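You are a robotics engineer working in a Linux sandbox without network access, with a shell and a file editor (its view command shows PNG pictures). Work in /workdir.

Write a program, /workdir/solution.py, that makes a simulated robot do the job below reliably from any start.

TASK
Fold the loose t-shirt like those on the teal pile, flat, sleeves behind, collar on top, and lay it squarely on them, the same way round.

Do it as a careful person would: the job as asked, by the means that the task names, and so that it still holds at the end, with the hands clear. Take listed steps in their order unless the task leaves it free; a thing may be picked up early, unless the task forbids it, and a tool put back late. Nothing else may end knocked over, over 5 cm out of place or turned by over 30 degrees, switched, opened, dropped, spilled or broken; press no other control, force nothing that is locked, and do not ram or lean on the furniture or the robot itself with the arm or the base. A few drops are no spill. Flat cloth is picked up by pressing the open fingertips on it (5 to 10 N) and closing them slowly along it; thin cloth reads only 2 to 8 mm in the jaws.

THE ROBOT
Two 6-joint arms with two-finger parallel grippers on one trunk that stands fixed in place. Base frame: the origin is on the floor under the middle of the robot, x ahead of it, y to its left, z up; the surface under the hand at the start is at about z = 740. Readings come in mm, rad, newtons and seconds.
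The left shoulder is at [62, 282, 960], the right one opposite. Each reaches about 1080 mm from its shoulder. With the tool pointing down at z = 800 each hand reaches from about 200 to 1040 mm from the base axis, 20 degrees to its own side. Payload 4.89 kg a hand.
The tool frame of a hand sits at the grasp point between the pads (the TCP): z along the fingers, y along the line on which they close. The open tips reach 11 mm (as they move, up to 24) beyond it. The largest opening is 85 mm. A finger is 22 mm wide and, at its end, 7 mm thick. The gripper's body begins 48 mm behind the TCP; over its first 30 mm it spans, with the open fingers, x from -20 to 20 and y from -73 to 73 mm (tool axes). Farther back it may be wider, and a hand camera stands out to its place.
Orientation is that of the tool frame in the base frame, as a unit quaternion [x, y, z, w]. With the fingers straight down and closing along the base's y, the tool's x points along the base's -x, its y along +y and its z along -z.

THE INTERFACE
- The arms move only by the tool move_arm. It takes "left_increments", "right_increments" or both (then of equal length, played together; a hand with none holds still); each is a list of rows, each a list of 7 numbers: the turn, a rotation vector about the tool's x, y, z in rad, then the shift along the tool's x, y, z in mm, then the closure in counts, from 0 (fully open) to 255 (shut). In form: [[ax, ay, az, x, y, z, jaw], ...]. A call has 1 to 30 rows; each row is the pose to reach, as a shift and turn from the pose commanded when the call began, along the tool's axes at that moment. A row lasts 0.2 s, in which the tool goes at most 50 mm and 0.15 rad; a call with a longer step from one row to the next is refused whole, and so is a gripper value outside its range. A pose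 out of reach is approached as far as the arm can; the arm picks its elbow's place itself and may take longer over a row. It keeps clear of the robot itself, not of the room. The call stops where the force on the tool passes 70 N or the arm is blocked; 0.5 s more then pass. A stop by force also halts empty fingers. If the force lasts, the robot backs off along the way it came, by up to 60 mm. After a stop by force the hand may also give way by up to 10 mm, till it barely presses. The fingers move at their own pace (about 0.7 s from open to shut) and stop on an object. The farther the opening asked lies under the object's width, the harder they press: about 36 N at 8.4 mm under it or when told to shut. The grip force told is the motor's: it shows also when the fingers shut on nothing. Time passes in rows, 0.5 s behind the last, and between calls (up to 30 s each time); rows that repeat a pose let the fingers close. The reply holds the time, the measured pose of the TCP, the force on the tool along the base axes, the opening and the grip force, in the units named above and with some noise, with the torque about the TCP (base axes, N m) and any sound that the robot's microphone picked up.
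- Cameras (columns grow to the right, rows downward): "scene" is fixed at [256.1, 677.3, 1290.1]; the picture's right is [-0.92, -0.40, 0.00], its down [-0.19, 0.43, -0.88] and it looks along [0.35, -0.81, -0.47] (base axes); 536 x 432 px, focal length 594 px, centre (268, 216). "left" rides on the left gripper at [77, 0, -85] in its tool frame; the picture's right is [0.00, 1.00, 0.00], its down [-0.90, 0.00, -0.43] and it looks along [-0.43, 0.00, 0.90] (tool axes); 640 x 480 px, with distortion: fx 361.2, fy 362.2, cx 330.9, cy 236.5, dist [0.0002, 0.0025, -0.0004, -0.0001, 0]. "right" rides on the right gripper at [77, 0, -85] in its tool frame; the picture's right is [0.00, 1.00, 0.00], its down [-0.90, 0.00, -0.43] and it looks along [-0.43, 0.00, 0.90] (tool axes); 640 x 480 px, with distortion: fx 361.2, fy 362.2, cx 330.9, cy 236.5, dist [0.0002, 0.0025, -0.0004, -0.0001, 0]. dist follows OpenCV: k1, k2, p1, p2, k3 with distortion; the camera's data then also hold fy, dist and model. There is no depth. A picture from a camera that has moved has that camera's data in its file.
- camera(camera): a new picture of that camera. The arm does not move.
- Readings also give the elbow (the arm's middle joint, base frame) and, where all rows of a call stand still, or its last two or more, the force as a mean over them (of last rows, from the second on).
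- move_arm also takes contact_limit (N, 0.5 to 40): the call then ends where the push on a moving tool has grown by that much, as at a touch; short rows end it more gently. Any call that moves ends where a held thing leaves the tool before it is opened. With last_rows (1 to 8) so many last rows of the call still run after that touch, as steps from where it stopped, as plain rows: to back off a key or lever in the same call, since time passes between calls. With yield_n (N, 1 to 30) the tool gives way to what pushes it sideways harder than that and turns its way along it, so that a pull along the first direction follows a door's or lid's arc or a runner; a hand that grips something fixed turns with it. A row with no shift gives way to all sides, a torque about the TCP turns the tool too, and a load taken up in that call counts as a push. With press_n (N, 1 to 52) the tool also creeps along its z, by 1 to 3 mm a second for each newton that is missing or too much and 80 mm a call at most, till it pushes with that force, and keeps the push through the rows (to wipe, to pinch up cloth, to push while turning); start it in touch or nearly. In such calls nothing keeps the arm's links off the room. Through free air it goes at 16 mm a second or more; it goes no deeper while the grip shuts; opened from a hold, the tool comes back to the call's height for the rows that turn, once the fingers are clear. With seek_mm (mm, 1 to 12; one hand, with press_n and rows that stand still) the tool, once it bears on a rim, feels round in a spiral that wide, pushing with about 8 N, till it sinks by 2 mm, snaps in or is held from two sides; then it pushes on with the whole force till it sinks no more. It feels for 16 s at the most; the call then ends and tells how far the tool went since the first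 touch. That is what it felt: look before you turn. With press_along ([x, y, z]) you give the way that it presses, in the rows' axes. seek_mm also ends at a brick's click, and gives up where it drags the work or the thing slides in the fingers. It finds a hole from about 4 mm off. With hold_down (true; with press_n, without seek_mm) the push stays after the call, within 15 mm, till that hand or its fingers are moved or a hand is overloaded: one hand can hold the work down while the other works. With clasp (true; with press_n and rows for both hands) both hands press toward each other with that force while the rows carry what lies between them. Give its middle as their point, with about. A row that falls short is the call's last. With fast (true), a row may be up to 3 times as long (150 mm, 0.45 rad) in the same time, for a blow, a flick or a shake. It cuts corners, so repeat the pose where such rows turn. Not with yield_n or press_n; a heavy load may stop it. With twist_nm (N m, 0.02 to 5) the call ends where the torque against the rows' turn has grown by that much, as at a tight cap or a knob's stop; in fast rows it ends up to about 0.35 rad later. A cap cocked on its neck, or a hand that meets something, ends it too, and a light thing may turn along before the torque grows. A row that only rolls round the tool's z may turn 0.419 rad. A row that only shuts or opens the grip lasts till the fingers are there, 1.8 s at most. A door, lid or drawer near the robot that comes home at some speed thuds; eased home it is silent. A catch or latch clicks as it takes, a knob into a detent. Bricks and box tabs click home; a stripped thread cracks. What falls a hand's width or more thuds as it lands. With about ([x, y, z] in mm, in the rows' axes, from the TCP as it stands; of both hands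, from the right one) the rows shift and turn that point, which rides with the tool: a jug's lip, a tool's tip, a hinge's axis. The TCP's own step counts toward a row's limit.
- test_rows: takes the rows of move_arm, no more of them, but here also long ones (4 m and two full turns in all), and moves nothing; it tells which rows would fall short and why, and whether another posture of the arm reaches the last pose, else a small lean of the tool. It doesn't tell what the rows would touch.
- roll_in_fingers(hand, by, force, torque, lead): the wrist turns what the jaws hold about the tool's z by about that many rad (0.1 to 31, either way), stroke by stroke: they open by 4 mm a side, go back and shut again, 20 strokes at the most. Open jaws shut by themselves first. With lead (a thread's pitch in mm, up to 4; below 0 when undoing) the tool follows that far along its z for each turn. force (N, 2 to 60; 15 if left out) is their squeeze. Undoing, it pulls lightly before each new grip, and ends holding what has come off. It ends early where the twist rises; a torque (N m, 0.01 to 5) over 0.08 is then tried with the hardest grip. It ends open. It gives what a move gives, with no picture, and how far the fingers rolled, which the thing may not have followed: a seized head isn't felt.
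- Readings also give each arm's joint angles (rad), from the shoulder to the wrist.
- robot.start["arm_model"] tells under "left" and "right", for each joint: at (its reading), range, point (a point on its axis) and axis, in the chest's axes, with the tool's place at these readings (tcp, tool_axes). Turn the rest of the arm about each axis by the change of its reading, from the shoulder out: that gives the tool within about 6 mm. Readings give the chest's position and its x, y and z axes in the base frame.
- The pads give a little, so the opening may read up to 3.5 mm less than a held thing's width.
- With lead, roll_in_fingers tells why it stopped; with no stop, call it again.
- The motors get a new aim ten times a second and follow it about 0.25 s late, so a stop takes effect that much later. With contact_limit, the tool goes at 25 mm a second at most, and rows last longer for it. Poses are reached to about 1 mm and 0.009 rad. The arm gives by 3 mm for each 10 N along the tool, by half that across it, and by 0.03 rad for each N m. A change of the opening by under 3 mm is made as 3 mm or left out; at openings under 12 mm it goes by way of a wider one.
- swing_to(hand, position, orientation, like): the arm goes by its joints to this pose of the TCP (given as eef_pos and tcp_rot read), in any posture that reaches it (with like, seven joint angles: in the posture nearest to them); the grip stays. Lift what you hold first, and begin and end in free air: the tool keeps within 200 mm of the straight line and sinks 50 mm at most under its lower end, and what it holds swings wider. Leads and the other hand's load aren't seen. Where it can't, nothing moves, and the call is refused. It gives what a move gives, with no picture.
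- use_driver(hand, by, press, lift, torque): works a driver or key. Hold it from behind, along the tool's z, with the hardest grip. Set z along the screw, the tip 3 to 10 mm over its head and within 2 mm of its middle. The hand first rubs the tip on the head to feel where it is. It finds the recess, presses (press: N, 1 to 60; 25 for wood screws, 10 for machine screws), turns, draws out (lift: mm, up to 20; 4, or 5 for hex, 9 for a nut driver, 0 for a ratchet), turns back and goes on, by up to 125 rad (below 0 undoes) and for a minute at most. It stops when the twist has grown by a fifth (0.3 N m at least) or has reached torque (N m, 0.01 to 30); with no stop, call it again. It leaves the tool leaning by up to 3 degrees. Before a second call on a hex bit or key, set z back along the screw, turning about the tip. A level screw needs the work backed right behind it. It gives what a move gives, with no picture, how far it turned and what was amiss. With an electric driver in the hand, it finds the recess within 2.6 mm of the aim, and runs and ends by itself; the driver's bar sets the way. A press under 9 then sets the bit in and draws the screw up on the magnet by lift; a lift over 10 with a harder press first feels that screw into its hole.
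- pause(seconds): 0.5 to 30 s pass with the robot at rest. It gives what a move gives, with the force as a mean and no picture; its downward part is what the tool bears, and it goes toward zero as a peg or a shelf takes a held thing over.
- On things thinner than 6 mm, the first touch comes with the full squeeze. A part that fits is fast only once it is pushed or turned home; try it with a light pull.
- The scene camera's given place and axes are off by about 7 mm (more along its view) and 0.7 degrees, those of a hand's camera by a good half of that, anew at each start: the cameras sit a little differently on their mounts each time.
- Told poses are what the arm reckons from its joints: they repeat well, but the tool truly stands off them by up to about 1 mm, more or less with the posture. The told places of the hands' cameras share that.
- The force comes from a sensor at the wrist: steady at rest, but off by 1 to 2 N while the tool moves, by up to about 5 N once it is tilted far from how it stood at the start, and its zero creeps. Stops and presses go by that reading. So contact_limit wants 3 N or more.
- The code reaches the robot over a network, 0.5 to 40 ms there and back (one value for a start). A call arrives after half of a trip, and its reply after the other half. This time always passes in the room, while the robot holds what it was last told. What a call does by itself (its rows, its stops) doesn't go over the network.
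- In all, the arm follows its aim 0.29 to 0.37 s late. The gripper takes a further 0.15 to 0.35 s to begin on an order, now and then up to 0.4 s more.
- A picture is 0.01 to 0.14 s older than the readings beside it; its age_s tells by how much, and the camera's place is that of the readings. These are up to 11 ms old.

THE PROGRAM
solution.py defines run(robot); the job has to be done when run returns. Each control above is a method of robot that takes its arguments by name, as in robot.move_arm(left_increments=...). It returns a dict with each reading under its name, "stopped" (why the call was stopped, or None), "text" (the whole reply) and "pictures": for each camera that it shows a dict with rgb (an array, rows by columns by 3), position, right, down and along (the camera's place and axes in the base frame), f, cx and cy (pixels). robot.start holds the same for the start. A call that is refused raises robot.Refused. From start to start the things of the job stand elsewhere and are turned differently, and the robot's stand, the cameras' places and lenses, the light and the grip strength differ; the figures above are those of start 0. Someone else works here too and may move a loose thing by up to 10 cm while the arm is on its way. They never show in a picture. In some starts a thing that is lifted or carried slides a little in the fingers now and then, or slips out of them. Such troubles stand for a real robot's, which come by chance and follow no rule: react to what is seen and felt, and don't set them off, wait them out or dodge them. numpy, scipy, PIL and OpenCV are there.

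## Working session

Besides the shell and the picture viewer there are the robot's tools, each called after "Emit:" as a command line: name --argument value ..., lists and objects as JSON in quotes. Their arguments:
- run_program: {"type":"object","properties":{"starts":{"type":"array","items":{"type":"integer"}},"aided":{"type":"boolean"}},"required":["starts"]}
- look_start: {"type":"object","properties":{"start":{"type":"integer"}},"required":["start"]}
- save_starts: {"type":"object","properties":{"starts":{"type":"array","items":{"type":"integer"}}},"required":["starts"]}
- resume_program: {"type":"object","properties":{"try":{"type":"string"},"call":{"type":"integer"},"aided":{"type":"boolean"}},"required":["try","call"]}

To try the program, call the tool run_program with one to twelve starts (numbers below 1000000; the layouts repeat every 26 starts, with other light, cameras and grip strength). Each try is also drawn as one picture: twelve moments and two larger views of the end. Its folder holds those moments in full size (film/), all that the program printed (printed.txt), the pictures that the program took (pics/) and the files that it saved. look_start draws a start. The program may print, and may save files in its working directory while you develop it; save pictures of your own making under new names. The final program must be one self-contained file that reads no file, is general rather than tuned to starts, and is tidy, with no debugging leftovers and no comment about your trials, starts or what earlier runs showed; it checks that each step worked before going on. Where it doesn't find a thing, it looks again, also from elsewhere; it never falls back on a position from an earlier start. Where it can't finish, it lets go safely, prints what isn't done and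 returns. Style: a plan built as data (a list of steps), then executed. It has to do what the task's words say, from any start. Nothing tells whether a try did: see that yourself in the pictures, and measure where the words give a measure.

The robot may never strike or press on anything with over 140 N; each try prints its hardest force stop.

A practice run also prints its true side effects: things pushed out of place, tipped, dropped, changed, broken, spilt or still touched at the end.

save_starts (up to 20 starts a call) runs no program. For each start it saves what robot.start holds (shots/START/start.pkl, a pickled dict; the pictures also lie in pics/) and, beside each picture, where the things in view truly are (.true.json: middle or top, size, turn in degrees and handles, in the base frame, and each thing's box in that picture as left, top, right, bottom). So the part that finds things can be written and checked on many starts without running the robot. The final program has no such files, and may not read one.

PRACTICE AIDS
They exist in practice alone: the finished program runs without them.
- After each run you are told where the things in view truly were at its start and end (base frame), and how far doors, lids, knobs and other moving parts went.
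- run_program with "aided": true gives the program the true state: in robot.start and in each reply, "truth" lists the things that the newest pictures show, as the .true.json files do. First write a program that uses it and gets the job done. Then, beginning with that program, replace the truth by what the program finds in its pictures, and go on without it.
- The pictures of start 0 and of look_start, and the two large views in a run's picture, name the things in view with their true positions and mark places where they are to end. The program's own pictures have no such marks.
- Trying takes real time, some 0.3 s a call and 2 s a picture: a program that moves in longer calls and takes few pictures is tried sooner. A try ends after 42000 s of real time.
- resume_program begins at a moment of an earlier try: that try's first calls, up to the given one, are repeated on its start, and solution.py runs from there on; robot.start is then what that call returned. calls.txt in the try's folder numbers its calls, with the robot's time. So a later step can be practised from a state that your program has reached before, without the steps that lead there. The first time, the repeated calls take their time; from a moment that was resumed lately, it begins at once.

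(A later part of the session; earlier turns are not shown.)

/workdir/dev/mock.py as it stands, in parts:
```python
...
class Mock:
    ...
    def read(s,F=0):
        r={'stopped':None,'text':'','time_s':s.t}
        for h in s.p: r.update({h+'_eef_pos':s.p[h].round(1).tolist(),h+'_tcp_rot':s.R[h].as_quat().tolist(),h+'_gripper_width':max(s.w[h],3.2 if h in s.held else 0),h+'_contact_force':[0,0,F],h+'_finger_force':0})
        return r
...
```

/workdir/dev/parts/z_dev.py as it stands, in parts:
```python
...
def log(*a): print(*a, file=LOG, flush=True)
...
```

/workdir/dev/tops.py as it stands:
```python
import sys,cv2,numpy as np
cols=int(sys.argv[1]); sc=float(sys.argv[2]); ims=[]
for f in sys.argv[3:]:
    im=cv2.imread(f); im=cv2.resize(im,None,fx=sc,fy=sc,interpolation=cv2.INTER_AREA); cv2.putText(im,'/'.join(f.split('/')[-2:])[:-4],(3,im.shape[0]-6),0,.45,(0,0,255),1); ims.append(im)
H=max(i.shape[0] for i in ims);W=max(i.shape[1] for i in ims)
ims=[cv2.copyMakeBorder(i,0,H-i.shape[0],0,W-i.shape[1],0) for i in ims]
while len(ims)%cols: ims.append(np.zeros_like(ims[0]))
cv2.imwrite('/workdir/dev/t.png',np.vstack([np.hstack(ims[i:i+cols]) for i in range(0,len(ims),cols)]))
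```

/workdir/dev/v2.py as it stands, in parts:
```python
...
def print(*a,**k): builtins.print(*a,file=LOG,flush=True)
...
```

View /workdir/dev/t.png

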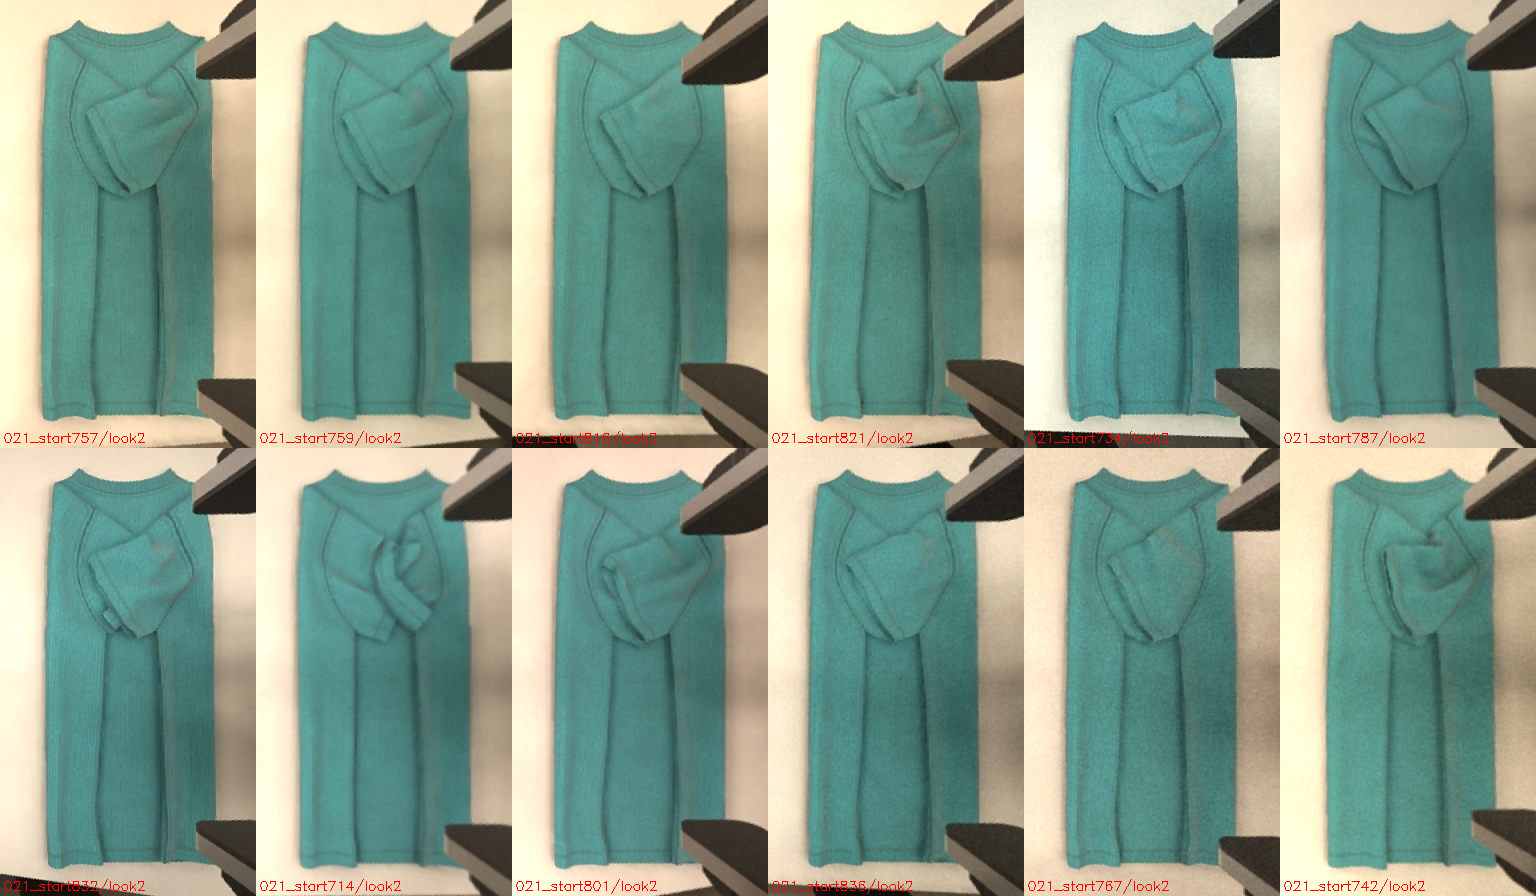

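```bash
cd /workdir; for s in 714 821 742 757 816 787 836; do echo == $s; sed -n '/fold the right/,/real/p' runs/021_start$s/log.txt | grep -v mismatch | cut -c1-220; done
```

```text
== 714
fold the right side in t=33.4  
   press 3  t=40.4 R[ 690. -212.  767.] Fz8.4 w24.4 g0.5 L[ 354. -125.  766.] Fz8.5 w28.1 g0.7 
   press 6  t=42.4 R[ 696. -203.  767.] Fz7.2 w2.9 g31.4 L[ 354. -113.  766.] Fz6.9 w3.6 g21.1 
   move 3  t=43.7 R[ 695. -165.  831.] Fz-1.0 w2.9 g32.0 L[353. -98. 789.] Fz-0.8 w3.6 g20.9 
   move 9  t=46.3 R[695.  49. 785.] Fz-0.6 w2.4 g31.9 L[354. -28. 785.] Fz0.1 w3.6 g20.7 
   TRUE own [[6, -40, 18], [7, 39, 19], [390, -39, 6], [400, 3, 28]] neck [485, -1, 2] top 40.0 box [[3, 103], [3, -104], [478, -94], [480, 95]] open 0.56
   sides [-104.1  101.4] [-110.8  102.2] [-111.5  104.5] [-106.3  105.2] [-101.1  101.4] ends [ -1.1 485. ] [ -0.9 494.2] [  4.  482.5] [  1.4 496.4] [  0.1 484.6] at [329.5  35.4] -0.5
   real 638
== 821
fold the right side in t=33.8  
   press 3  t=40.5 R[ 551. -192.  766.] Fz8.6 w24.0 g0.3 L[231. -55. 766.] Fz3.0 w28.5 g0.4 
   press 3  t=41.8 R[ 551. -192.  766.] Fz6.8 w24.3 g0.7 L[231. -55. 765.] Fz5.9 w28.5 g0.1 
   press 6  t=43.7 R[ 558. -184.  767.] Fz4.6 w3.3 g40.6 L[233. -44. 766.] Fz6.0 w3.3 g40.7 
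   move 3  t=45.0 R[ 564. -147.  831.] Fz0.0 w3.3 g40.9 L[234. -29. 790.] Fz0.1 w3.3 g40.5 
   move 9  t=47.5 R[596.  66. 785.] Fz0.2 w2.7 g40.5 L[246.  41. 786.] Fz1.5 w3.3 g40.7 
   TRUE own [[9, -38, 17], [8, 47, 18], [382, -55, 6], [389, 41, 11]] neck [486, -1, 2] top 40.0 box [[3, -101], [484, -88], [480, 91], [5, 105]] open 0.55
   sides [-100.4  103.6] [-109.1  105.4] [-108.9  102.7] [-104.1   98.4] [-94.9  94.1] ends [  0.5 485. ] [ -1.  495.5] [  3.7 482.2] [  3.8 494.3] [ -0.6 483.9] at [231.4 103.5] -8.8
   real 1017
== 742
fold the right side in t=32.4  
   press 3  t=39.0 R[ 589. -161.  767.] Fz4.6 w23.7 g0.2 L[262. -43. 766.] Fz7.7 w28.1 g1.0 
   press 6  t=40.9 R[ 596. -155.  767.] Fz7.9 w3.1 g25.8 L[262. -32. 766.] Fz7.8 w4.4 g8.7 
   move 3  t=42.1 R[ 599. -115.  832.] Fz-0.5 w2.9 g25.9 L[264. -17. 790.] Fz-0.2 w4.4 g9.0 
   move 9  t=44.6 R[620.  98. 785.] Fz-0.6 w2.3 g25.4 L[271.  54. 785.] Fz-0.1 w3.9 g9.0 
   TRUE own [[6, -41, 18], [5, 32, 19], [378, -72, 9], [397, 28, 21]] neck [486, 1, 2] top 42.0 box [[5, -106], [484, -86], [479, 91], [3, 99]] open 0.54
   sides [-107.3   96.8] [-111.2   98.9] [-110.6   98. ] [-105.6   94. ] [-99.4  91.2] ends [ -2.1 485.5] [ -1.5 496.6] [  5.5 482.6] [  3.5 497.1] [  2.5 485.6] at [253.3 121.8] -6.5
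   real 634
== 757
fold the right side in t=32.0  
   press 3  t=38.8 R[ 577. -278.  767.] Fz7.3 w24.4 g0.6 L[ 246. -169.  766.] Fz9.3 w28.4 g1.5 
   press 6  t=40.7 R[ 583. -271.  767.] Fz7.7 w3.2 g35.9 L[ 247. -157.  766.] Fz7.0 w3.2 g36.3 
   move 3  t=42.0 R[ 586. -232.  832.] Fz-0.8 w3.2 g35.6 L[ 246. -142.  789.] Fz-0.8 w3.2 g35.5 
   move 9  t=44.5 R[601. -18. 785.] Fz-0.2 w3.2 g35.7 L[253. -71. 785.] Fz-0.3 w2.8 g34.6 
   TRUE own [[8, -38, 17], [7, 44, 19], [379, -54, 9], [388, 45, 17]] neck [485, -2, 2] top 27.0 box [[4, -102], [479, -97], [481, 94], [4, 105]] open 0.56
   sides [-102.4  104.6] [-108.4  104.6] [-108.3  104.7] [-105.2  103.3] [-100.7  100.3] ends [  0.6 486.6] [ -0.9 495.6] [  5.2 483.7] [  3.7 495.7] [  2.2 485.2] at [232.1 -10.8] -3.9
   real 957
== 816
fold the right side in t=31.3  
   press 3  t=37.8 R[ 572. -334.  767.] Fz3.8 w24.4 g0.1 L[ 236. -242.  766.] Fz7.3 w28.3 g0.4 
   press 6  t=40.2 R[ 578. -326.  767.] Fz4.6 w3.6 g6.4 L[ 236. -231.  766.] Fz6.0 w3.2 g30.1 
   move 3  t=41.4 R[ 579. -287.  831.] Fz0.0 w3.6 g5.5 L[ 236. -215.  789.] Fz-0.5 w3.2 g30.8 
   move 9  t=43.9 R[582. -75. 784.] Fz0.6 w3.6 g5.5 L[ 238. -147.  785.] Fz0.0 w3.2 g31.0 
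   TRUE own [[10, -41, 17], [9, 42, 18], [383, -52, 5], [384, 43, 13]] neck [486, 0, 2] top 25.0 box [[4, 104], [4, -102], [480, -96], [480, 96]] open 0.55
   sides [-104.8  105.2] [-112.5  106.5] [-111.1  104.9] [-108.3  103.2] [-102.4  100.1] ends [  1.7 484.7] [  3.2 493.7] [  4.6 483.1] [  3.1 496.6] [  0.  484.5] at [214.3 -82.6] -0.8
   real 477
== 787
fold the right side in t=32.7  
   press 3  t=39.1 R[ 710. -247.  766.] Fz9.4 w24.1 g0.4 L[ 371. -163.  766.] Fz6.5 w28.8 g1.0 
   press 6  t=40.9 R[ 715. -240.  767.] Fz6.1 w4.5 g7.5 L[ 372. -151.  767.] Fz5.3 w3.6 g23.5 
   move 3  t=42.1 R[ 715. -201.  831.] Fz-1.3 w4.5 g6.7 L[ 371. -135.  789.] Fz0.4 w3.6 g24.8 
   move 9  t=44.7 R[713.  12. 785.] Fz-1.3 w3.9 g5.8 L[372. -68. 784.] Fz0.4 w3.6 g23.9 
   TRUE own [[8, -49, 20], [6, 37, 18], [387, -39, 5], [386, 50, 14]] neck [485, 0, 2] top 26.0 box [[2, 95], [6, -113], [480, -95], [477, 93]] open 0.56
   sides [-112.6   96. ] [-113.2   99.9] [-112.3   99.3] [-107.1  101.5] [-102.1   95.9] ends [ -5.5 485.2] [  2.6 496.2] [  3.7 482.4] [ -1.1 497.1] [  2.5 485.6] at [347.1   4.4] -0.9
   real 509
== 836
fold the right side in t=31.8  
   press 3  t=38.3 R[ 595. -142.  766.] Fz6.6 w24.4 g0.2 L[254. -73. 765.] Fz8.5 w28.4 g0.9 
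   press 6  t=40.1 R[ 601. -133.  767.] Fz6.1 w3.5 g23.6 L[253. -61. 766.] Fz4.6 w3.2 g10.9 
   move 3  t=41.3 R[597. -96. 831.] Fz0.1 w3.5 g23.4 L[253. -46. 789.] Fz0.2 w2.9 g10.3 
   move 9  t=43.7 R[589. 117. 785.] Fz0.7 w3.2 g24.2 L[249.  24. 785.] Fz0.7 w2.9 g10.5 
   TRUE own [[10, -36, 16], [9, 46, 18], [387, -45, 9], [389, 53, 11]] neck [487, -3, 2] top 26.0 box [[7, 107], [4, -98], [479, -99], [482, 92]] open 0.55
   sides [-100.3  106.7] [-106.6  106.5] [-105.3  106.2] [-102.5  104.5] [-101.2   99.8] ends [  1.9 485. ] [  0.4 496.9] [  4.8 481.8] [  4.7 493.7] [  1.6 484.6] at [222.   82.1] 2.9
   real 642
```

```bash
cd /workdir; python3 dev/tops.py 12 0.53 $(for s in 757 759 816 821 734 787 832 714 801 836 767 742; do echo runs/021_start$s/pinch2.png; done;for s in 757 759 816 821 734 787 832 714 801 836 767 742; do echo runs/021_start$s/pinch3.png; done); cp dev/t.png dev/t2.png; python3 dev/tops.py 6 0.8 $(for s in 757 759 816 821 734 787 832 714 801 836 767 742; do echo runs/021_start$s/look3.png; done)
```

```text
(no output)
```

View /workdir/dev/t2.png

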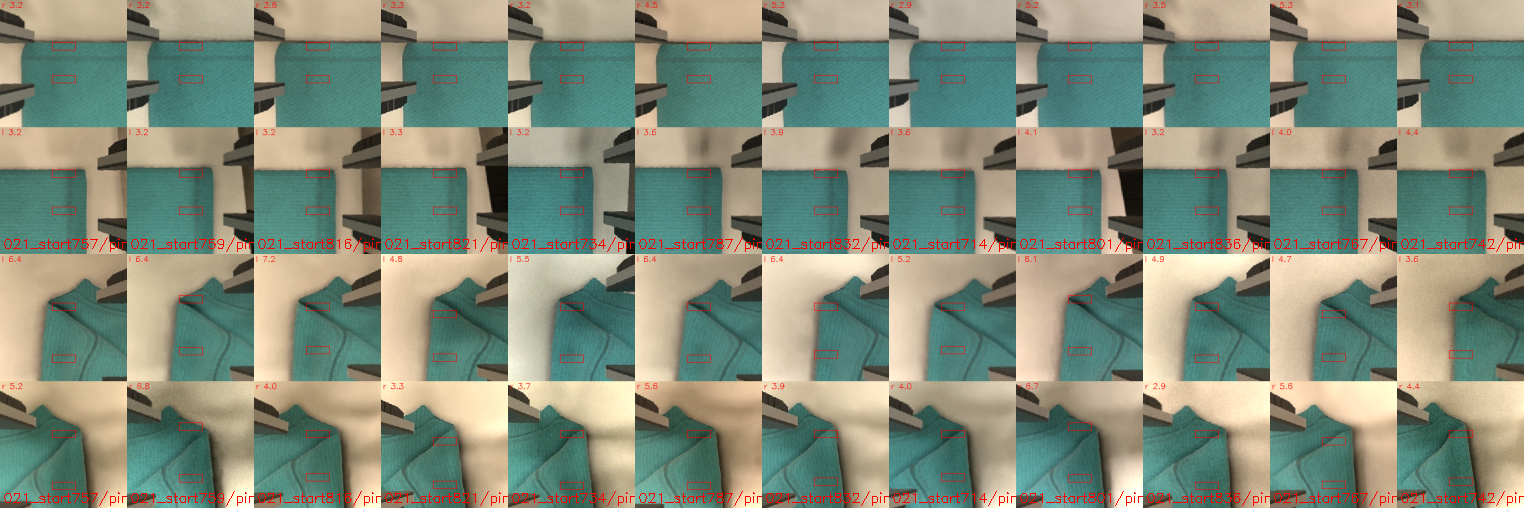

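View /workdir/dev/t.png

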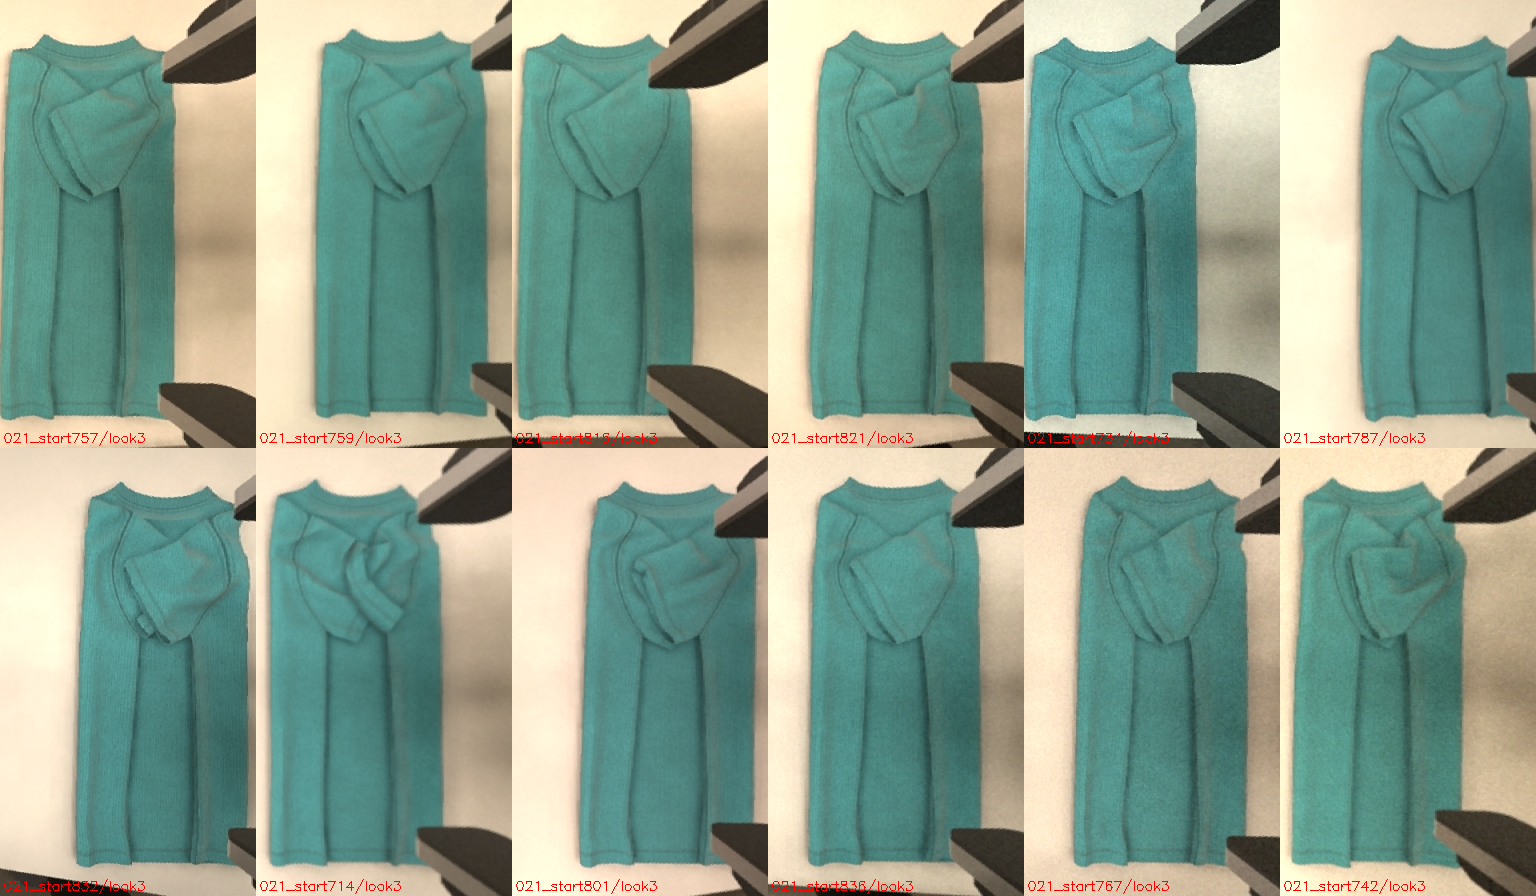

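```bash
cd /workdir; for r in $(ls runs | cut -c1-3 | sort -u); do f=$(ls -d runs/${r}_*/ | head -1); n=$(ls -d runs/${r}_*/ | wc -l); echo "== $r ($n) $(grep -h -E '^(CUFF_JAWS|CUFF_AT|CUFF_STROKE)' $f/solution.py | cut -c1-130 | tr '\n' ';')"; sed -n '/^Job.pinch = pinch/,$p' $f/solution.py | tail -n +2 | cut -c1-200 | head -8; done
```

```text
== 003 (1) 
== 004 (1) 
== 005 (1) 
== 006 (4) 
== 007 (12) 
== 008 (1) 
== 009 (12) 
== 010 (12) CUFF_JAWS, HEM_JAWS, SHOULDER_JAWS, CREASE_JAWS = (22, 5), (26, 6), (32, 18), (44, 6);CUFF_JAWS, HEM_JAWS = [((22, 5), (26, 6)), ((20, 4), (24, 5)), ((24, 7), (28, 7))][V % 3];
== 011 (12) CUFF_JAWS, HEM_JAWS, SHOULDER_JAWS, CREASE_JAWS = (22, 5), (26, 6), (32, 18), (44, 6);CUFF_JAWS, HEM_JAWS, SIDE_SWEEP = [((24, 7), (28, 7), 0), ((24, 7), (28, 7), 30), ((23, 6), (26, 6), 30), ((22, 6), (26, 7), 45)][;
== 012 (12) CUFF_JAWS, HEM_JAWS, SHOULDER_JAWS, CREASE_JAWS = (24, 7), (28, 7), (32, 8), (36, -3);CUFF_JAWS, HEM_JAWS, SIDE_SWEEP = [((24, 7), (28, 7), 30), ((24, 6), (27, 7), 20)][V // 6];
== 013 (1) CUFF_JAWS, HEM_JAWS, SHOULDER_JAWS, CREASE_JAWS = (24, 7), (28, 7), (32, 8), (36, -3);
== 014 (12) CUFF_JAWS, HEM_JAWS, SHOULDER_JAWS, CREASE_JAWS = (24, 7), (28, 7), (32, 8), (30, -4);CUFF_AT, CUFF_DRAW = 0.5, 0;CUFF_AT, CUFF_DRAW = [(0.5, 0), (0.7, 0), (0.7, 12)][V % 3];
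== 015 (1) CUFF_JAWS, HEM_JAWS, SHOULDER_JAWS, CREASE_JAWS = (24, 7), (28, 7), (33, 9), (40, 3);CUFF_AT = 0.67;
== 016 (12) CUFF_JAWS, HEM_JAWS, SHOULDER_JAWS, CREASE_JAWS = (24, 7), (28, 7), (33, 9), (40, 3);CUFF_AT = 0.67;
V = START % 12
SHOULDER_AT, SHOULDER_JAWS, SHOULDER_DIP = [(81, (33, 9), 7), (80, (34, 13), 7), (80, (32, 13), 2)][V % 3]
CREASE_JAWS, SPRING = [((40, 3), 26), ((38, 0), 24)][(V // 3) % 2]
log('variant', SHOULDER_AT, SHOULDER_JAWS, SHOULDER_DIP, '|', CREASE_JAWS)
== 017 (12) CUFF_JAWS, HEM_JAWS, SHOULDER_JAWS, CREASE_JAWS = (24, 7), (28, 7), (34, 13), (38, 0);CUFF_AT = 0.67                       # share of the cuff's length from its lower end to the pinch;
== 018 (12) CUFF_JAWS, HEM_JAWS, SHOULDER_JAWS, CREASE_JAWS = (24, 7), (28, 7), (34, 13), (38, 0);CUFF_AT = 0.67                       # share of the cuff's length from its lower end to the pinch;
V = START % 3
OUTS = [[(12, 28, 0, 50), (75, 22, 0, 50)], [(10, 32, 0.5, 44), (65, 32, 0, 44)], None][V]
LEANS = (55, 40, 30, 18, 0) if V == 2 else (30, 18, 0)
log('variant', OUTS, LEANS)
def half_choices(self, extra):
    frame = self.frame
    hem, collar = self.patch.span(frame, 0, 0)[0], frame.local(self.seen)[:, 0].max()
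    pinches = {hand: Pinch((self.patch.span(frame, 0, side * SHOULDER_AT)[1],
== 019 (12) CUFF_JAWS, HEM_JAWS, SHOULDER_JAWS, CREASE_JAWS = (24, 7), (28, 7), (34, 13), (38, 0);CUFF_STROKE, HEM_STROKE, SHOULDER_STROKE = (40, 60, 19), None, (50, 75, 22);CUFF_AT = 0.67                       # share of the cuff's length from its lower end to the pinch;CUFF_STROKE, HEM_STROKE = [((40, 60, 19), None), ((40, 60, 19), (40, 55, 15)), ((46, 70, 15), None)][V];
V = START % 3
CUFF_STROKE, HEM_STROKE = [((40, 60, 19), None), ((40, 60, 19), (40, 55, 15)), ((46, 70, 15), None)][V]
log('variant', CUFF_STROKE, HEM_STROKE)
== 020 (12) CUFF_JAWS, HEM_JAWS, SHOULDER_JAWS, CREASE_JAWS = (24, 7), (28, 7), (34, 13), (38, 0);CUFF_STROKE, HEM_STROKE, SHOULDER_STROKE = (40, 60, 19), None, (50, 75, 22);CUFF_AT = 0.67                       # share of the cuff's length from its lower end to the pinch;CUFF_STROKE, HEM_STROKE = [((40, 60, 19), None), ((40, 60, 19), (40, 55, 15)), ((46, 70, 15), None)][V];
V = START % 3
CUFF_STROKE, HEM_STROKE = [((40, 60, 19), None), ((40, 60, 19), (40, 55, 15)), ((46, 70, 15), None)][V]
log('variant', CUFF_STROKE, HEM_STROKE)
== 021 (12) CUFF_JAWS, HEM_JAWS, SHOULDER_JAWS, CREASE_JAWS = (24, 7), (28, 7), (34, 13), (38, 0);CUFF_STROKE, HEM_STROKE, SHOULDER_STROKE = (46, 70, 15), (40, 55, 15), (50, 75, 22);CUFF_AT = 0.67                       # share of the cuff's length from its lower end to the pinch;
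KINDS = [(80, 34, 13, 7), (80, 42, 13, 5), (80, 42, 13, 0), (80, 42, 6, 6), (86, 38, 13, 2), (80, 34, 20, 0)]
def trials(job):
    arms = job.arms
    for i in range(6):
        k = (START + (i if START % 12 < 6 else -i)) % 6; at, opening, inset, dip = KINDS[k]
        pinches = {hand: Pinch((job.patch.span(job.frame, 0, side * at)[1], side * at), 0, opening, inset, -90 * side, dip=dip) for hand, side in SIDE.items()}
        global HOLDS; HOLDS = -1
        if job.pinch(pinches, 8, 8):grep: runs/003_start2//solution.py: No such file or directory
sed: can't read runs/003_start2//solution.py: No such file or directory
```

```bash
cd /workdir; cat > dev/cuffs.py <<'E'
import re,sys,glob
for run in sys.argv[1:]:
    for f in sorted(glob.glob(f'/workdir/runs/{run}_start*/log.txt')):
        L=open(f).read(); out=[]
        for name in ('fold the left side','fold the right side'):
            if name not in L: continue
            b=L.split(name)[1].split('real')[0]
            ws=[re.findall(r' w(\d+\.\d) g(\S+)',l) for l in b.split('\n') if re.match(r'\s+(press 6|move)',l)]
            top=re.findall(r'top (\d+)',b)
            out.append(' '.join(w[0][0] for w in ws)+' g'+ws[-1][0][1]+' top '+(top[-1] if top else '?'))
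        print(f.split('/')[-2],' | '.join(o.ljust(28) for o in out))
E
python3 dev/cuffs.py 016 018 020 021
```

```text
016_start387 3.5 3.5 3.1 g21.0 top 30     | 6.3 3.5 3.1 g21.0 top 42    
016_start398 2.6 1.7 1.7 g35.0 top 42     | 4.3 4.3 4.0 g8.1 top 44     
016_start436 4.9 4.9 4.3 g3.4 top 35      | 4.9 4.9 4.3 g2.4 top 37     
016_start440 3.2 2.8 2.8 g41.9 top 33     | 3.2 3.2 2.8 g25.9 top 48    
016_start444 3.7 3.3 3.3 g5.4 top 31      | 4.8 4.8 4.4 g4.5 top 47     
016_start453 3.5 3.5 3.5 g8.5 top 29      | 2.8 2.8 2.8 g44.1 top 40    
016_start454 4.3 4.3 2.4 g33.7 top 42     | 4.3 4.3 4.1 g9.0 top 51     
016_start475 5.7 5.2 3.6 g21.6 top 33     | 3.9 3.6 3.6 g21.7 top 43    
016_start481 3.2 2.8 2.8 g35.9 top 33     | 3.2 3.2 3.2 g36.0 top 42    
016_start497 2.6 2.6 2.3 g34.6 top 32     | 4.3 4.3 4.0 g6.2 top 43     
016_start498 4.7 4.3 4.3 g5.9 top 25      | 5.1 3.1 3.1 g24.0 top 34    
016_start503 2.3 2.3 2.1 g45.2 top 36     | 3.7 3.2 2.8 g9.0 top 46     
018_start546 3.6 3.3 3.3 g24.8 top 26     | 2.7 2.7 2.4 g24.6 top 38    
018_start548 4.8 4.4 4.1 g3.4 top 23      | 4.8 4.4 3.0 g27.8 top 28    
018_start549 4.8 4.8 4.4 g3.5 top 24      | 3.3 3.3 2.9 g27.3 top 37    
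018_start551 3.2 3.2 2.7 g18.2 top 22     | 3.6 3.2 3.2 g28.3 top 40    
018_start561 3.1 2.9 2.9 g39.4 top 26     | 3.1 2.9 2.9 g39.9 top 42    
018_start572 3.6 3.6 3.2 g3.0 top 28      | 3.6 3.2 3.2 g33.4 top 41    
018_start575 3.3 3.3 2.9 g36.1 top 31     | 3.5 2.9 2.9 g35.7 top 39    
018_start577 2.3 2.3 2.0 g40.0 top 28     | 4.8 4.8 4.4 g4.3 top 32     
018_start598 3.1 2.9 2.9 g22.6 top 41     | 4.8 3.1 3.1 g22.8 top 50    
018_start601 4.3 4.1 4.1 g4.7 top 25      | 4.3 4.3 2.9 g33.2 top 41    
018_start603 4.8 4.5 3.9 g4.1 top 30      | 3.6 3.6 3.3 g20.6 top 30    
018_start619 4.3 4.3 4.1 g9.0 top 31      | 3.5 3.2 3.2 g10.3 top 48    
020_start627 3.9 3.9 3.6 g10.5 top 31     | 3.3 2.7 2.7 g3.5 top 44     
020_start629 2.9 2.9 2.3 g16.2 top 24     | 2.9 2.9 2.9 g33.6 top 38    
020_start631 4.4 4.4 2.8 g34.0 top 30     | 2.8 2.4 2.4 g33.5 top 40    
020_start639 4.8 4.8 4.4 g3.0 top 29      | 4.8 4.4 4.4 g4.8 top 35     
020_start653 3.2 2.9 2.9 g28.1 top 26     | 3.2 2.9 2.9 g28.1 top 33    
020_start660 2.9 2.9 2.3 g27.2 top 20     | 4.8 4.8 4.4 g5.7 top 44     
020_start662 2.8 2.8 2.8 g42.5 top 25     | 2.4 2.4 2.4 g42.8 top 28    
020_start671 4.5 4.5 3.9 g7.6 top 25      | 4.5 2.5 2.5 g39.8 top 27    
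020_start676 2.6 2.6 2.3 g6.2 top 24      | 3.6 3.6 3.3 g5.2 top 27     
020_start679 2.9 3.2 2.9 g44.0 top 31     | 4.0 4.0 3.6 g12.8 top 32    
020_start681 4.9 4.9 3.2 g40.7 top 22     | 2.7 2.7 2.4 g40.8 top 29    
020_start682 3.6 3.2 3.2 g28.5 top 27     | 4.9 3.2 2.9 g28.7 top 28    
021_start714 3.1 3.1 2.9 g31.8 top 22     | 2.9 2.9 2.4 g31.9 top 40    
021_start734 3.2 3.2 3.2 g40.8 top 21     | 3.2 2.8 2.8 g40.9 top 31    
021_start742 3.6 3.6 3.1 g25.6 top 19     | 3.1 2.9 2.3 g25.4 top 42    
021_start757 3.6 3.6 3.2 g11.5 top 19     | 3.2 3.2 3.2 g35.7 top 27    
021_start759 3.2 2.8 2.8 g37.7 top 21     | 3.2 3.2 2.8 g37.5 top 24    
021_start767 4.7 4.3 4.0 g2.0 top 22      | 5.3 5.3 4.7 g2.6 top 29     
021_start787 3.1 3.1 2.8 g23.6 top 24     | 4.5 4.5 3.9 g5.8 top 26     
021_start801 5.2 3.2 2.9 g26.9 top 22     | 5.2 3.5 3.5 g26.8 top 28    
021_start816 4.8 4.8 4.4 g4.6 top 20      | 3.6 3.6 3.6 g5.5 top 25     
021_start821 3.3 2.7 2.7 g40.7 top 24     | 3.3 3.3 2.7 g40.5 top 40    
021_start832 3.9 3.9 3.6 g6.0 top 28      | 5.3 2.8 2.8 g26.6 top 34    
021_start836 4.1 2.0 1.7 g23.7 top 23     | 3.5 3.5 3.2 g24.2 top 26    
```

```bash
cd /workdir; python3 dev/three.py 020 627 629 631 639 653 660 662 671 676 679 681 682; grep -h '# far' runs/020_start*/log.txt; cat dev/pick.py; cat dev/mockall.sh; sed -n 1,200p dev/mock.py
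```

```text
627 -110/97 -116/102 -102/93 | 3.9 2.1 | tops [7, 31, 44, 44, 40, 94] neck [-113, -8, 8] [74, 12, 58] [[-120,-106],[108,-118],[123,75],[-116,102]] 5
629 -106/100 -112/103 -103/98 | 5.2 4.0 | tops [7, 24, 38, 42, 40, 78] neck [-116, 1, 8] [99, -4, 48] [[-120,100],[-119,-100],[110,-112],[101,108]] 5
631 -108/93 -110/96 -100/89 | 3.6 2.4 | tops [7, 30, 40, 43, 41, 83] neck [-112, 8, 9] [89, 10, 52] [[-115,-103],[119,-103],[118,88],[-119,95]] 5
639 -107/97 -112/100 -98/98 | 5.3 2.0 | tops [7, 29, 35, 44, 41, 77] neck [-107, -10, 6] [94, 13, 51] [[-110,-103],[119,-114],[118,99],[-114,103]] 5
653 -105/97 -111/101 -100/98 | 3.6 2.5 | tops [7, 26, 33, 51, 39, 86] neck [-107, 2, 16] [62, 0, 47] [[-113,-103],[128,-103],[118,89],[-122,101]] 5
660 -107/101 -98/103 -85/107 | 3.2 3.6 | tops [7, 20, 44, 41, 37, 77] neck [-110, -13, 7] [93, 15, 55] [[-118,102],[-119,-99],[116,-91],[110,109]] 5
662 -105/100 -111/104 -103/101 | 5.2 4.1 | tops [7, 25, 28, 44, 34, 74] neck [-118, 6, 4] [99, -1, 49] [[-114,99],[-124,-101],[93,-118],[122,85]] 5
671 -106/97 -110/101 -100/99 | 3.1 3.1 | tops [7, 25, 27, 38, 37, 77] neck [-110, -3, 7] [94, 17, 56] [[-118,-97],[122,-108],[123,98],[-116,103]] 5
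676 -108/100 -112/102 -104/98 | 6.3 5.0 | tops [7, 24, 27, 38, 35, 75] neck [-115, 1, 4] [104, -4, 49] [[-117,103],[-123,-94],[103,-119],[117,101]] 5
679 -105/104 -110/103 -102/99 | 4.3 5.6 | tops [7, 31, 32, 35, 32, 77] neck [-115, -1, 9] [85, 0, 51] [[-115,-98],[129,-109],[114,105],[-123,100]] 5
681 -106/100 -111/104 -101/98 | 4.1 2.4 | tops [7, 22, 29, 37, 33, 76] neck [-112, 3, 8] [93, 0, 51] [[-118,94],[-120,-101],[112,-108],[110,89]] 5
682 -104/100 -111/102 -100/97 | 3.6 2.9 | tops [7, 27, 28, 38, 35, 78] neck [-112, 8, 10] [88, 6, 48] [[-124,97],[-113,-101],[123,-103],[115,112]] 5
   # far [60. 40. 10.] near [ 0. 10. 10.]
   # far [10. 15. 10.] near [-15.  10.  10.]
   # far [25. 22. 10.] near [ 0. 10. 10.]
   # far [25. 22. 10.] near [ 0. 10. 10.]
   # far [60. 40. 10.] near [ 0. 10. 10.]
   # far [30. 34. 10.] near [-15.  10.  10.]
   # far [25. 22. 10.] near [ 0. 22. 10.]
   # far [25. 22. 10.] near [ 0. 10. 10.]
   # far [10. 15. 10.] near [-15.  10.  10.]
   # far [60. 40. 10.] near [ 0. 10. 10.]
   # far [10. 15. 10.] near [-15.  10.  10.]
   # far [25. 22. 10.] near [ 0. 10. 10.]
# pick.py base layouts... : start numbers with these layouts, one for each variant (START % 12)
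import sys
base=int(sys.argv[1]); L=list(map(int,sys.argv[2:])); free=list(range(12)); out=[]
for l in L:
    v=next(v for v in free if v%2==l%2); free.remove(v)
    out.append(next(s for s in range(base,base+160) if s%26==l and s%12==v))
print(out)
cd /workdir; (python3 dev/mock.py 0,1,2,3,4,5,6,7,8,9,10,11,12 > /tmp/a.txt 2>&1 & python3 dev/mock.py 13,14,15,16,17,18,19,20,21,22,23,24,25 > /tmp/b.txt 2>&1; wait); cat /tmp/a.txt /tmp/b.txt | cut -c1-160 | tail -32
for s in $(seq 0 25); do echo $s $(sed -n '/^turn/,$p' /tmp/m/000_start$s/log.txt | grep -E '#|no:' | sed 's/.*no:.*arms.*/A/; s/.*no:.*/x/; s/yaw.lean.reach//'); done
"""crude stand-in for the robot: catches coding errors only"""
import sys,json,glob,pickle,numpy as np,cv2,time
sys.path.insert(0,'/workdir/dev'); import kin
from scipy.spatial.transform import Rotation as Rot
def truth(s):
    T={}
    for f in glob.glob(f'/workdir/shots/{s%26}/pics/*.true.json'):
        for t in json.load(open(f))['things']: T[t['name'],t['centre'][2]>760]=t
    return T['teal t-shirt',False],T.get(('folded teal t-shirt',True))
def un(a): return np.array([np.cos(np.radians(a)),np.sin(np.radians(a))])
HALF=np.array([[0,182],[295,182],[280,220],[384,285],[456,160],[498,52],[488,32],[484,0]],float)
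class Mock:
    class Refused(Exception): pass
    def __init__(s,n,fail=()):
        s.st=pickle.load(open(f'/workdir/shots/{n%26}/start.pkl','rb')); s.t=0; s.fail=set(fail); s.npinch=0
        s.p={h:np.array(s.st[h+'_eef_pos']) for h in('left','right')}; s.R={h:Rot.from_quat(s.st[h+'_tcp_rot']) for h in s.p}; s.w={h:85. for h in s.p}
        s.q={h:kin.ARM[h].ik(s.p[h],s.R[h])[0] for h in s.p}; s.held={}; s.notes=[]
        t,pl=truth(n); c=np.array(t['own_corners'])[:,:2]; o=(c[0]+c[1])/2; d=np.array(t['neck'][:2])-o; d/=np.linalg.norm(d)
        m=np.zeros((600,600),np.uint8); cv2.fillPoly(m,[np.int32(np.vstack([HALF[:-1]*[1,-1],HALF[::-1]])+[0,300])],1); v,u=np.nonzero(m)
        s.uv=np.c_[u,v-300.]; s.pts=o+np.outer(u,d)+np.outer(v-300,[-d[1],d[0]]); s.h=2; s.front=False
        s.pile=(np.array(pl['centre'][:2]),pl['yaw']+90)
        s.start=s.read(); s.start['pictures']={h:s.camera(h)['pictures'][h] for h in s.p}
    def read(s,F=0):
        r={'stopped':None,'text':'','time_s':s.t}
        for h in s.p: r.update({h+'_eef_pos':s.p[h].round(1).tolist(),h+'_tcp_rot':s.R[h].as_quat().tolist(),h+'_gripper_width':max(s.w[h],3.2 if h in s.held else 0),h+'_contact_force':[0,0,F],h+'_finger_force':0})
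        return r
    def camera(s,camera):
        h=camera if camera in s.p else 'left'; R=s.R[h]; pos=s.p[h]+R.apply([77,0,-85]); A=R.apply([[0,1,0],[-.9027,0,-.4304],[-.4304,0,.9027]])
        y,x=np.mgrid[:480,:640]; rays=np.stack([(x-320)/360,(y-240)/360,1+0*x],-1)@A
        at=lambda z:pos[:2]+rays[...,:2]*((z-pos[2])/np.minimum(rays[...,2],-.01))[...,None]
        im=np.zeros((480,640,3),np.uint8)+np.uint8([180,170,150]); c,a=s.pile
        for z in(745,760,770,778):
            q=(at(z)-c)@np.array([un(a),un(a+90)]).T; k=(abs(q)<[118,103]).all(-1) if z<775 else (abs(q)<[112,98]).all(-1); im[k]=[40,110,105]
        im[((q[...,0]+30)/12)**2+(q[...,1]/55)**2<1]=220; im[(abs(q[...,0]+75)<8)&(abs(q[...,1])<60)]=200
        for sel,col in((slice(None),[40,110,105]),((abs(s.uv[:,0]-335)<12)&(abs(s.uv[:,1])<55)&s.front,220)):
            g=np.zeros((800,1000),np.uint8); i=np.int32(np.round((s.pts[sel]+[0,1000])/2)); g[i[:,0],i[:,1]]=1
            xy=(at(740+s.h)+[0,1000])/2; im[cv2.remap(g,np.float32(xy[...,1]),np.float32(xy[...,0]),cv2.INTER_NEAREST)>0]=col
        for yy in(-1,1):
            P=np.array([[xx,yy*(s.w[h]/2+d),zz] for xx in(-11,11) for d,zz in((0,24-13*(s.w[h]/85)**2),(7,24-13*(s.w[h]/85)**2),(0,-40),(35,-50))])-[77,0,-85]
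            P=P@np.array([[0,1,0],[-.9027,0,-.4304],[-.4304,0,.9027]]).T; cv2.fillConvexPoly(im,cv2.convexHull(np.int32(P[:,:2]/P[:,2:]*360+[320,240])),(25,25,25))
        return {'pictures':{camera:dict(rgb=im,position=pos.tolist(),right=A[0].tolist(),down=A[1].tolist(),along=A[2].tolist(),f=360,cx=320,cy=240)}}
    def poses(s,h,rows): return [(s.p[h]+s.R[h].apply(r[3:6]),s.R[h]*Rot.from_rotvec(r[:3]),85*(1-r[6]/255)) for r in rows]
    def check(s,inc,sub):
        q=dict(s.q); P={}
        for h,rows in inc.items():
            a=np.vstack([np.zeros(7),rows]); P[h]=s.poses(h,[a[i]+(a[i+1]-a[i])*k/sub for i in range(len(rows)) for k in range(1,sub+1)])
        for i in range(len(P[h])):
            for h in P:
                q[h],e=kin.ARM[h].ik(*P[h][i][:2],q[h])
                if e>2: return q,f'{h} short row {i//sub} reach {e:.0f}'
            if i%2==0:
                g=kin.gap(q['left'],q['right'])
                if g[0]<0: return q,f'short row {i//sub} arms {g}'
        return q,'every row is in reach'
    def test_rows(s,**k):
        inc={h:k[h+'_increments'] for h in s.p if h+'_increments' in k}
        if any(len(r)>30 for r in inc.values()): s.notes.append('test too long'); raise s.Refused('too many rows')
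        return {'text':s.check(inc,2)[1]}
    def pause(s,seconds): s.t+=seconds; return s.read()
    def move_arm(s,press_n=None,**k):
        inc={h:k[h+'_increments'] for h in s.p if h+'_increments' in k}; assert len({len(r) for r in inc.values()})==1
        for h,rows in inc.items():
            a=np.vstack([np.zeros(7),rows]); assert 0<len(rows)<=30 and (a[:,6]>=0).all() and (a[:,6]<=255).all(),a
            assert np.linalg.norm(np.diff(a[:,3:6],axis=0),axis=1).max()<=50,'shift'; R=Rot.from_rotvec(a[:,:3]); assert (R[:-1].inv()*R[1:]).magnitude().max()<=.15,'turn'
        s.q,msg=s.check(inc,1)
        if 'short' in msg: s.notes.append('t%.0f '%s.t+msg)
        s.t+=.2*len(rows)+.5; rel={}
        for h,rows in inc.items():
            w0=s.w[h]; s.p[h],s.R[h],s.w[h]=s.poses(h,rows)[-1]; s.q[h]=kin.ARM[h].ik(s.p[h],s.R[h],s.q[h])[0]; tip=(s.p[h]+s.R[h].apply([0,0,24]))[:2]
            if w0>1 and s.w[h]<1 and press_n:
                s.npinch+=1
                if s.npinch not in s.fail: s.held[h]=(tip,s.R[h])
            if w0<1 and s.w[h]>1 and h in s.held: rel[h]=(*s.held.pop(h),tip,s.R[h])
        if len(s.held)==2 and not s.front and not press_n and all(s.p[h][2]<785 for h in s.p) and len(rows)<=4:
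            T={h:(s.p[h]+s.R[h].apply([0,0,24]))[:2] for h in s.p}; d=T['left']-s.held['left'][0]
            if np.linalg.norm(d)>30: s.pts=s.pts+d; s.held={h:(T[h],s.R[h]) for h in T}
        if len(rel)==2 and s.front:
            (a,_,b,_),(c,_,d,_)=rel.values(); t=np.arctan2(*(d-b)[::-1])-np.arctan2(*(c-a)[::-1])
            s.pts=(s.pts-(a+c)/2)@np.array([[np.cos(t),np.sin(t)],[-np.sin(t),np.cos(t)]])+(b+d)/2; e=(b+d)/2-s.pts.mean(0); s.pts-=16*e/np.linalg.norm(e)
            if np.linalg.norm(s.pts.mean(0)-s.pile[0])<100: s.h=52
        elif len(rel)==2:
            a,_,b,_=min(rel.values(),key=lambda r:np.linalg.norm(r[0]-r[2])); n=(a-b)/np.linalg.norm(a-b); L=np.linalg.norm(a-b)
            if L>30:
                d=(s.pts-(a+b)/2)@n+(7 if L<250 else 0); s.pts=s.pts-2*np.maximum(d,0)[:,None]*n; s.front=L>250; s.h=12 if s.front else 5
        elif len(rel)==1:
            a,Ra,b,Rb=[*rel.values()][0]; y=lambda R:np.arctan2(*R.apply([0,1,0])[1::-1]); t=y(Rb)-y(Ra)
            s.pts=(s.pts-a)@np.array([[np.cos(t),np.sin(t)],[-np.sin(t),np.cos(t)]])+b
            if np.linalg.norm(s.pts.mean(0)-s.pile[0])<100: s.h=52
        return s.read(press_n or 0)
if __name__=='__main__':
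    import os; os.makedirs('/tmp/m',exist_ok=True); src=open('/workdir/solution.py').read()
    for n in map(int,sys.argv[1].split(',')):
        os.makedirs(f'/tmp/m/000_start{n}',exist_ok=True); os.chdir(f'/tmp/m/000_start{n}'); os.system('rm -f log.txt')
        g={}; exec(compile(src,'solution.py','exec'),g); m=Mock(n,map(int,sys.argv[2:])); g['run'](m); c,a=m.pile; q=(m.pts-c)@np.array([un(a),un(a+90)]).T
        print(n,'t=%.0f'%m.t,q.min(0).round(),q.max(0).round(),m.notes,flush=True)
```

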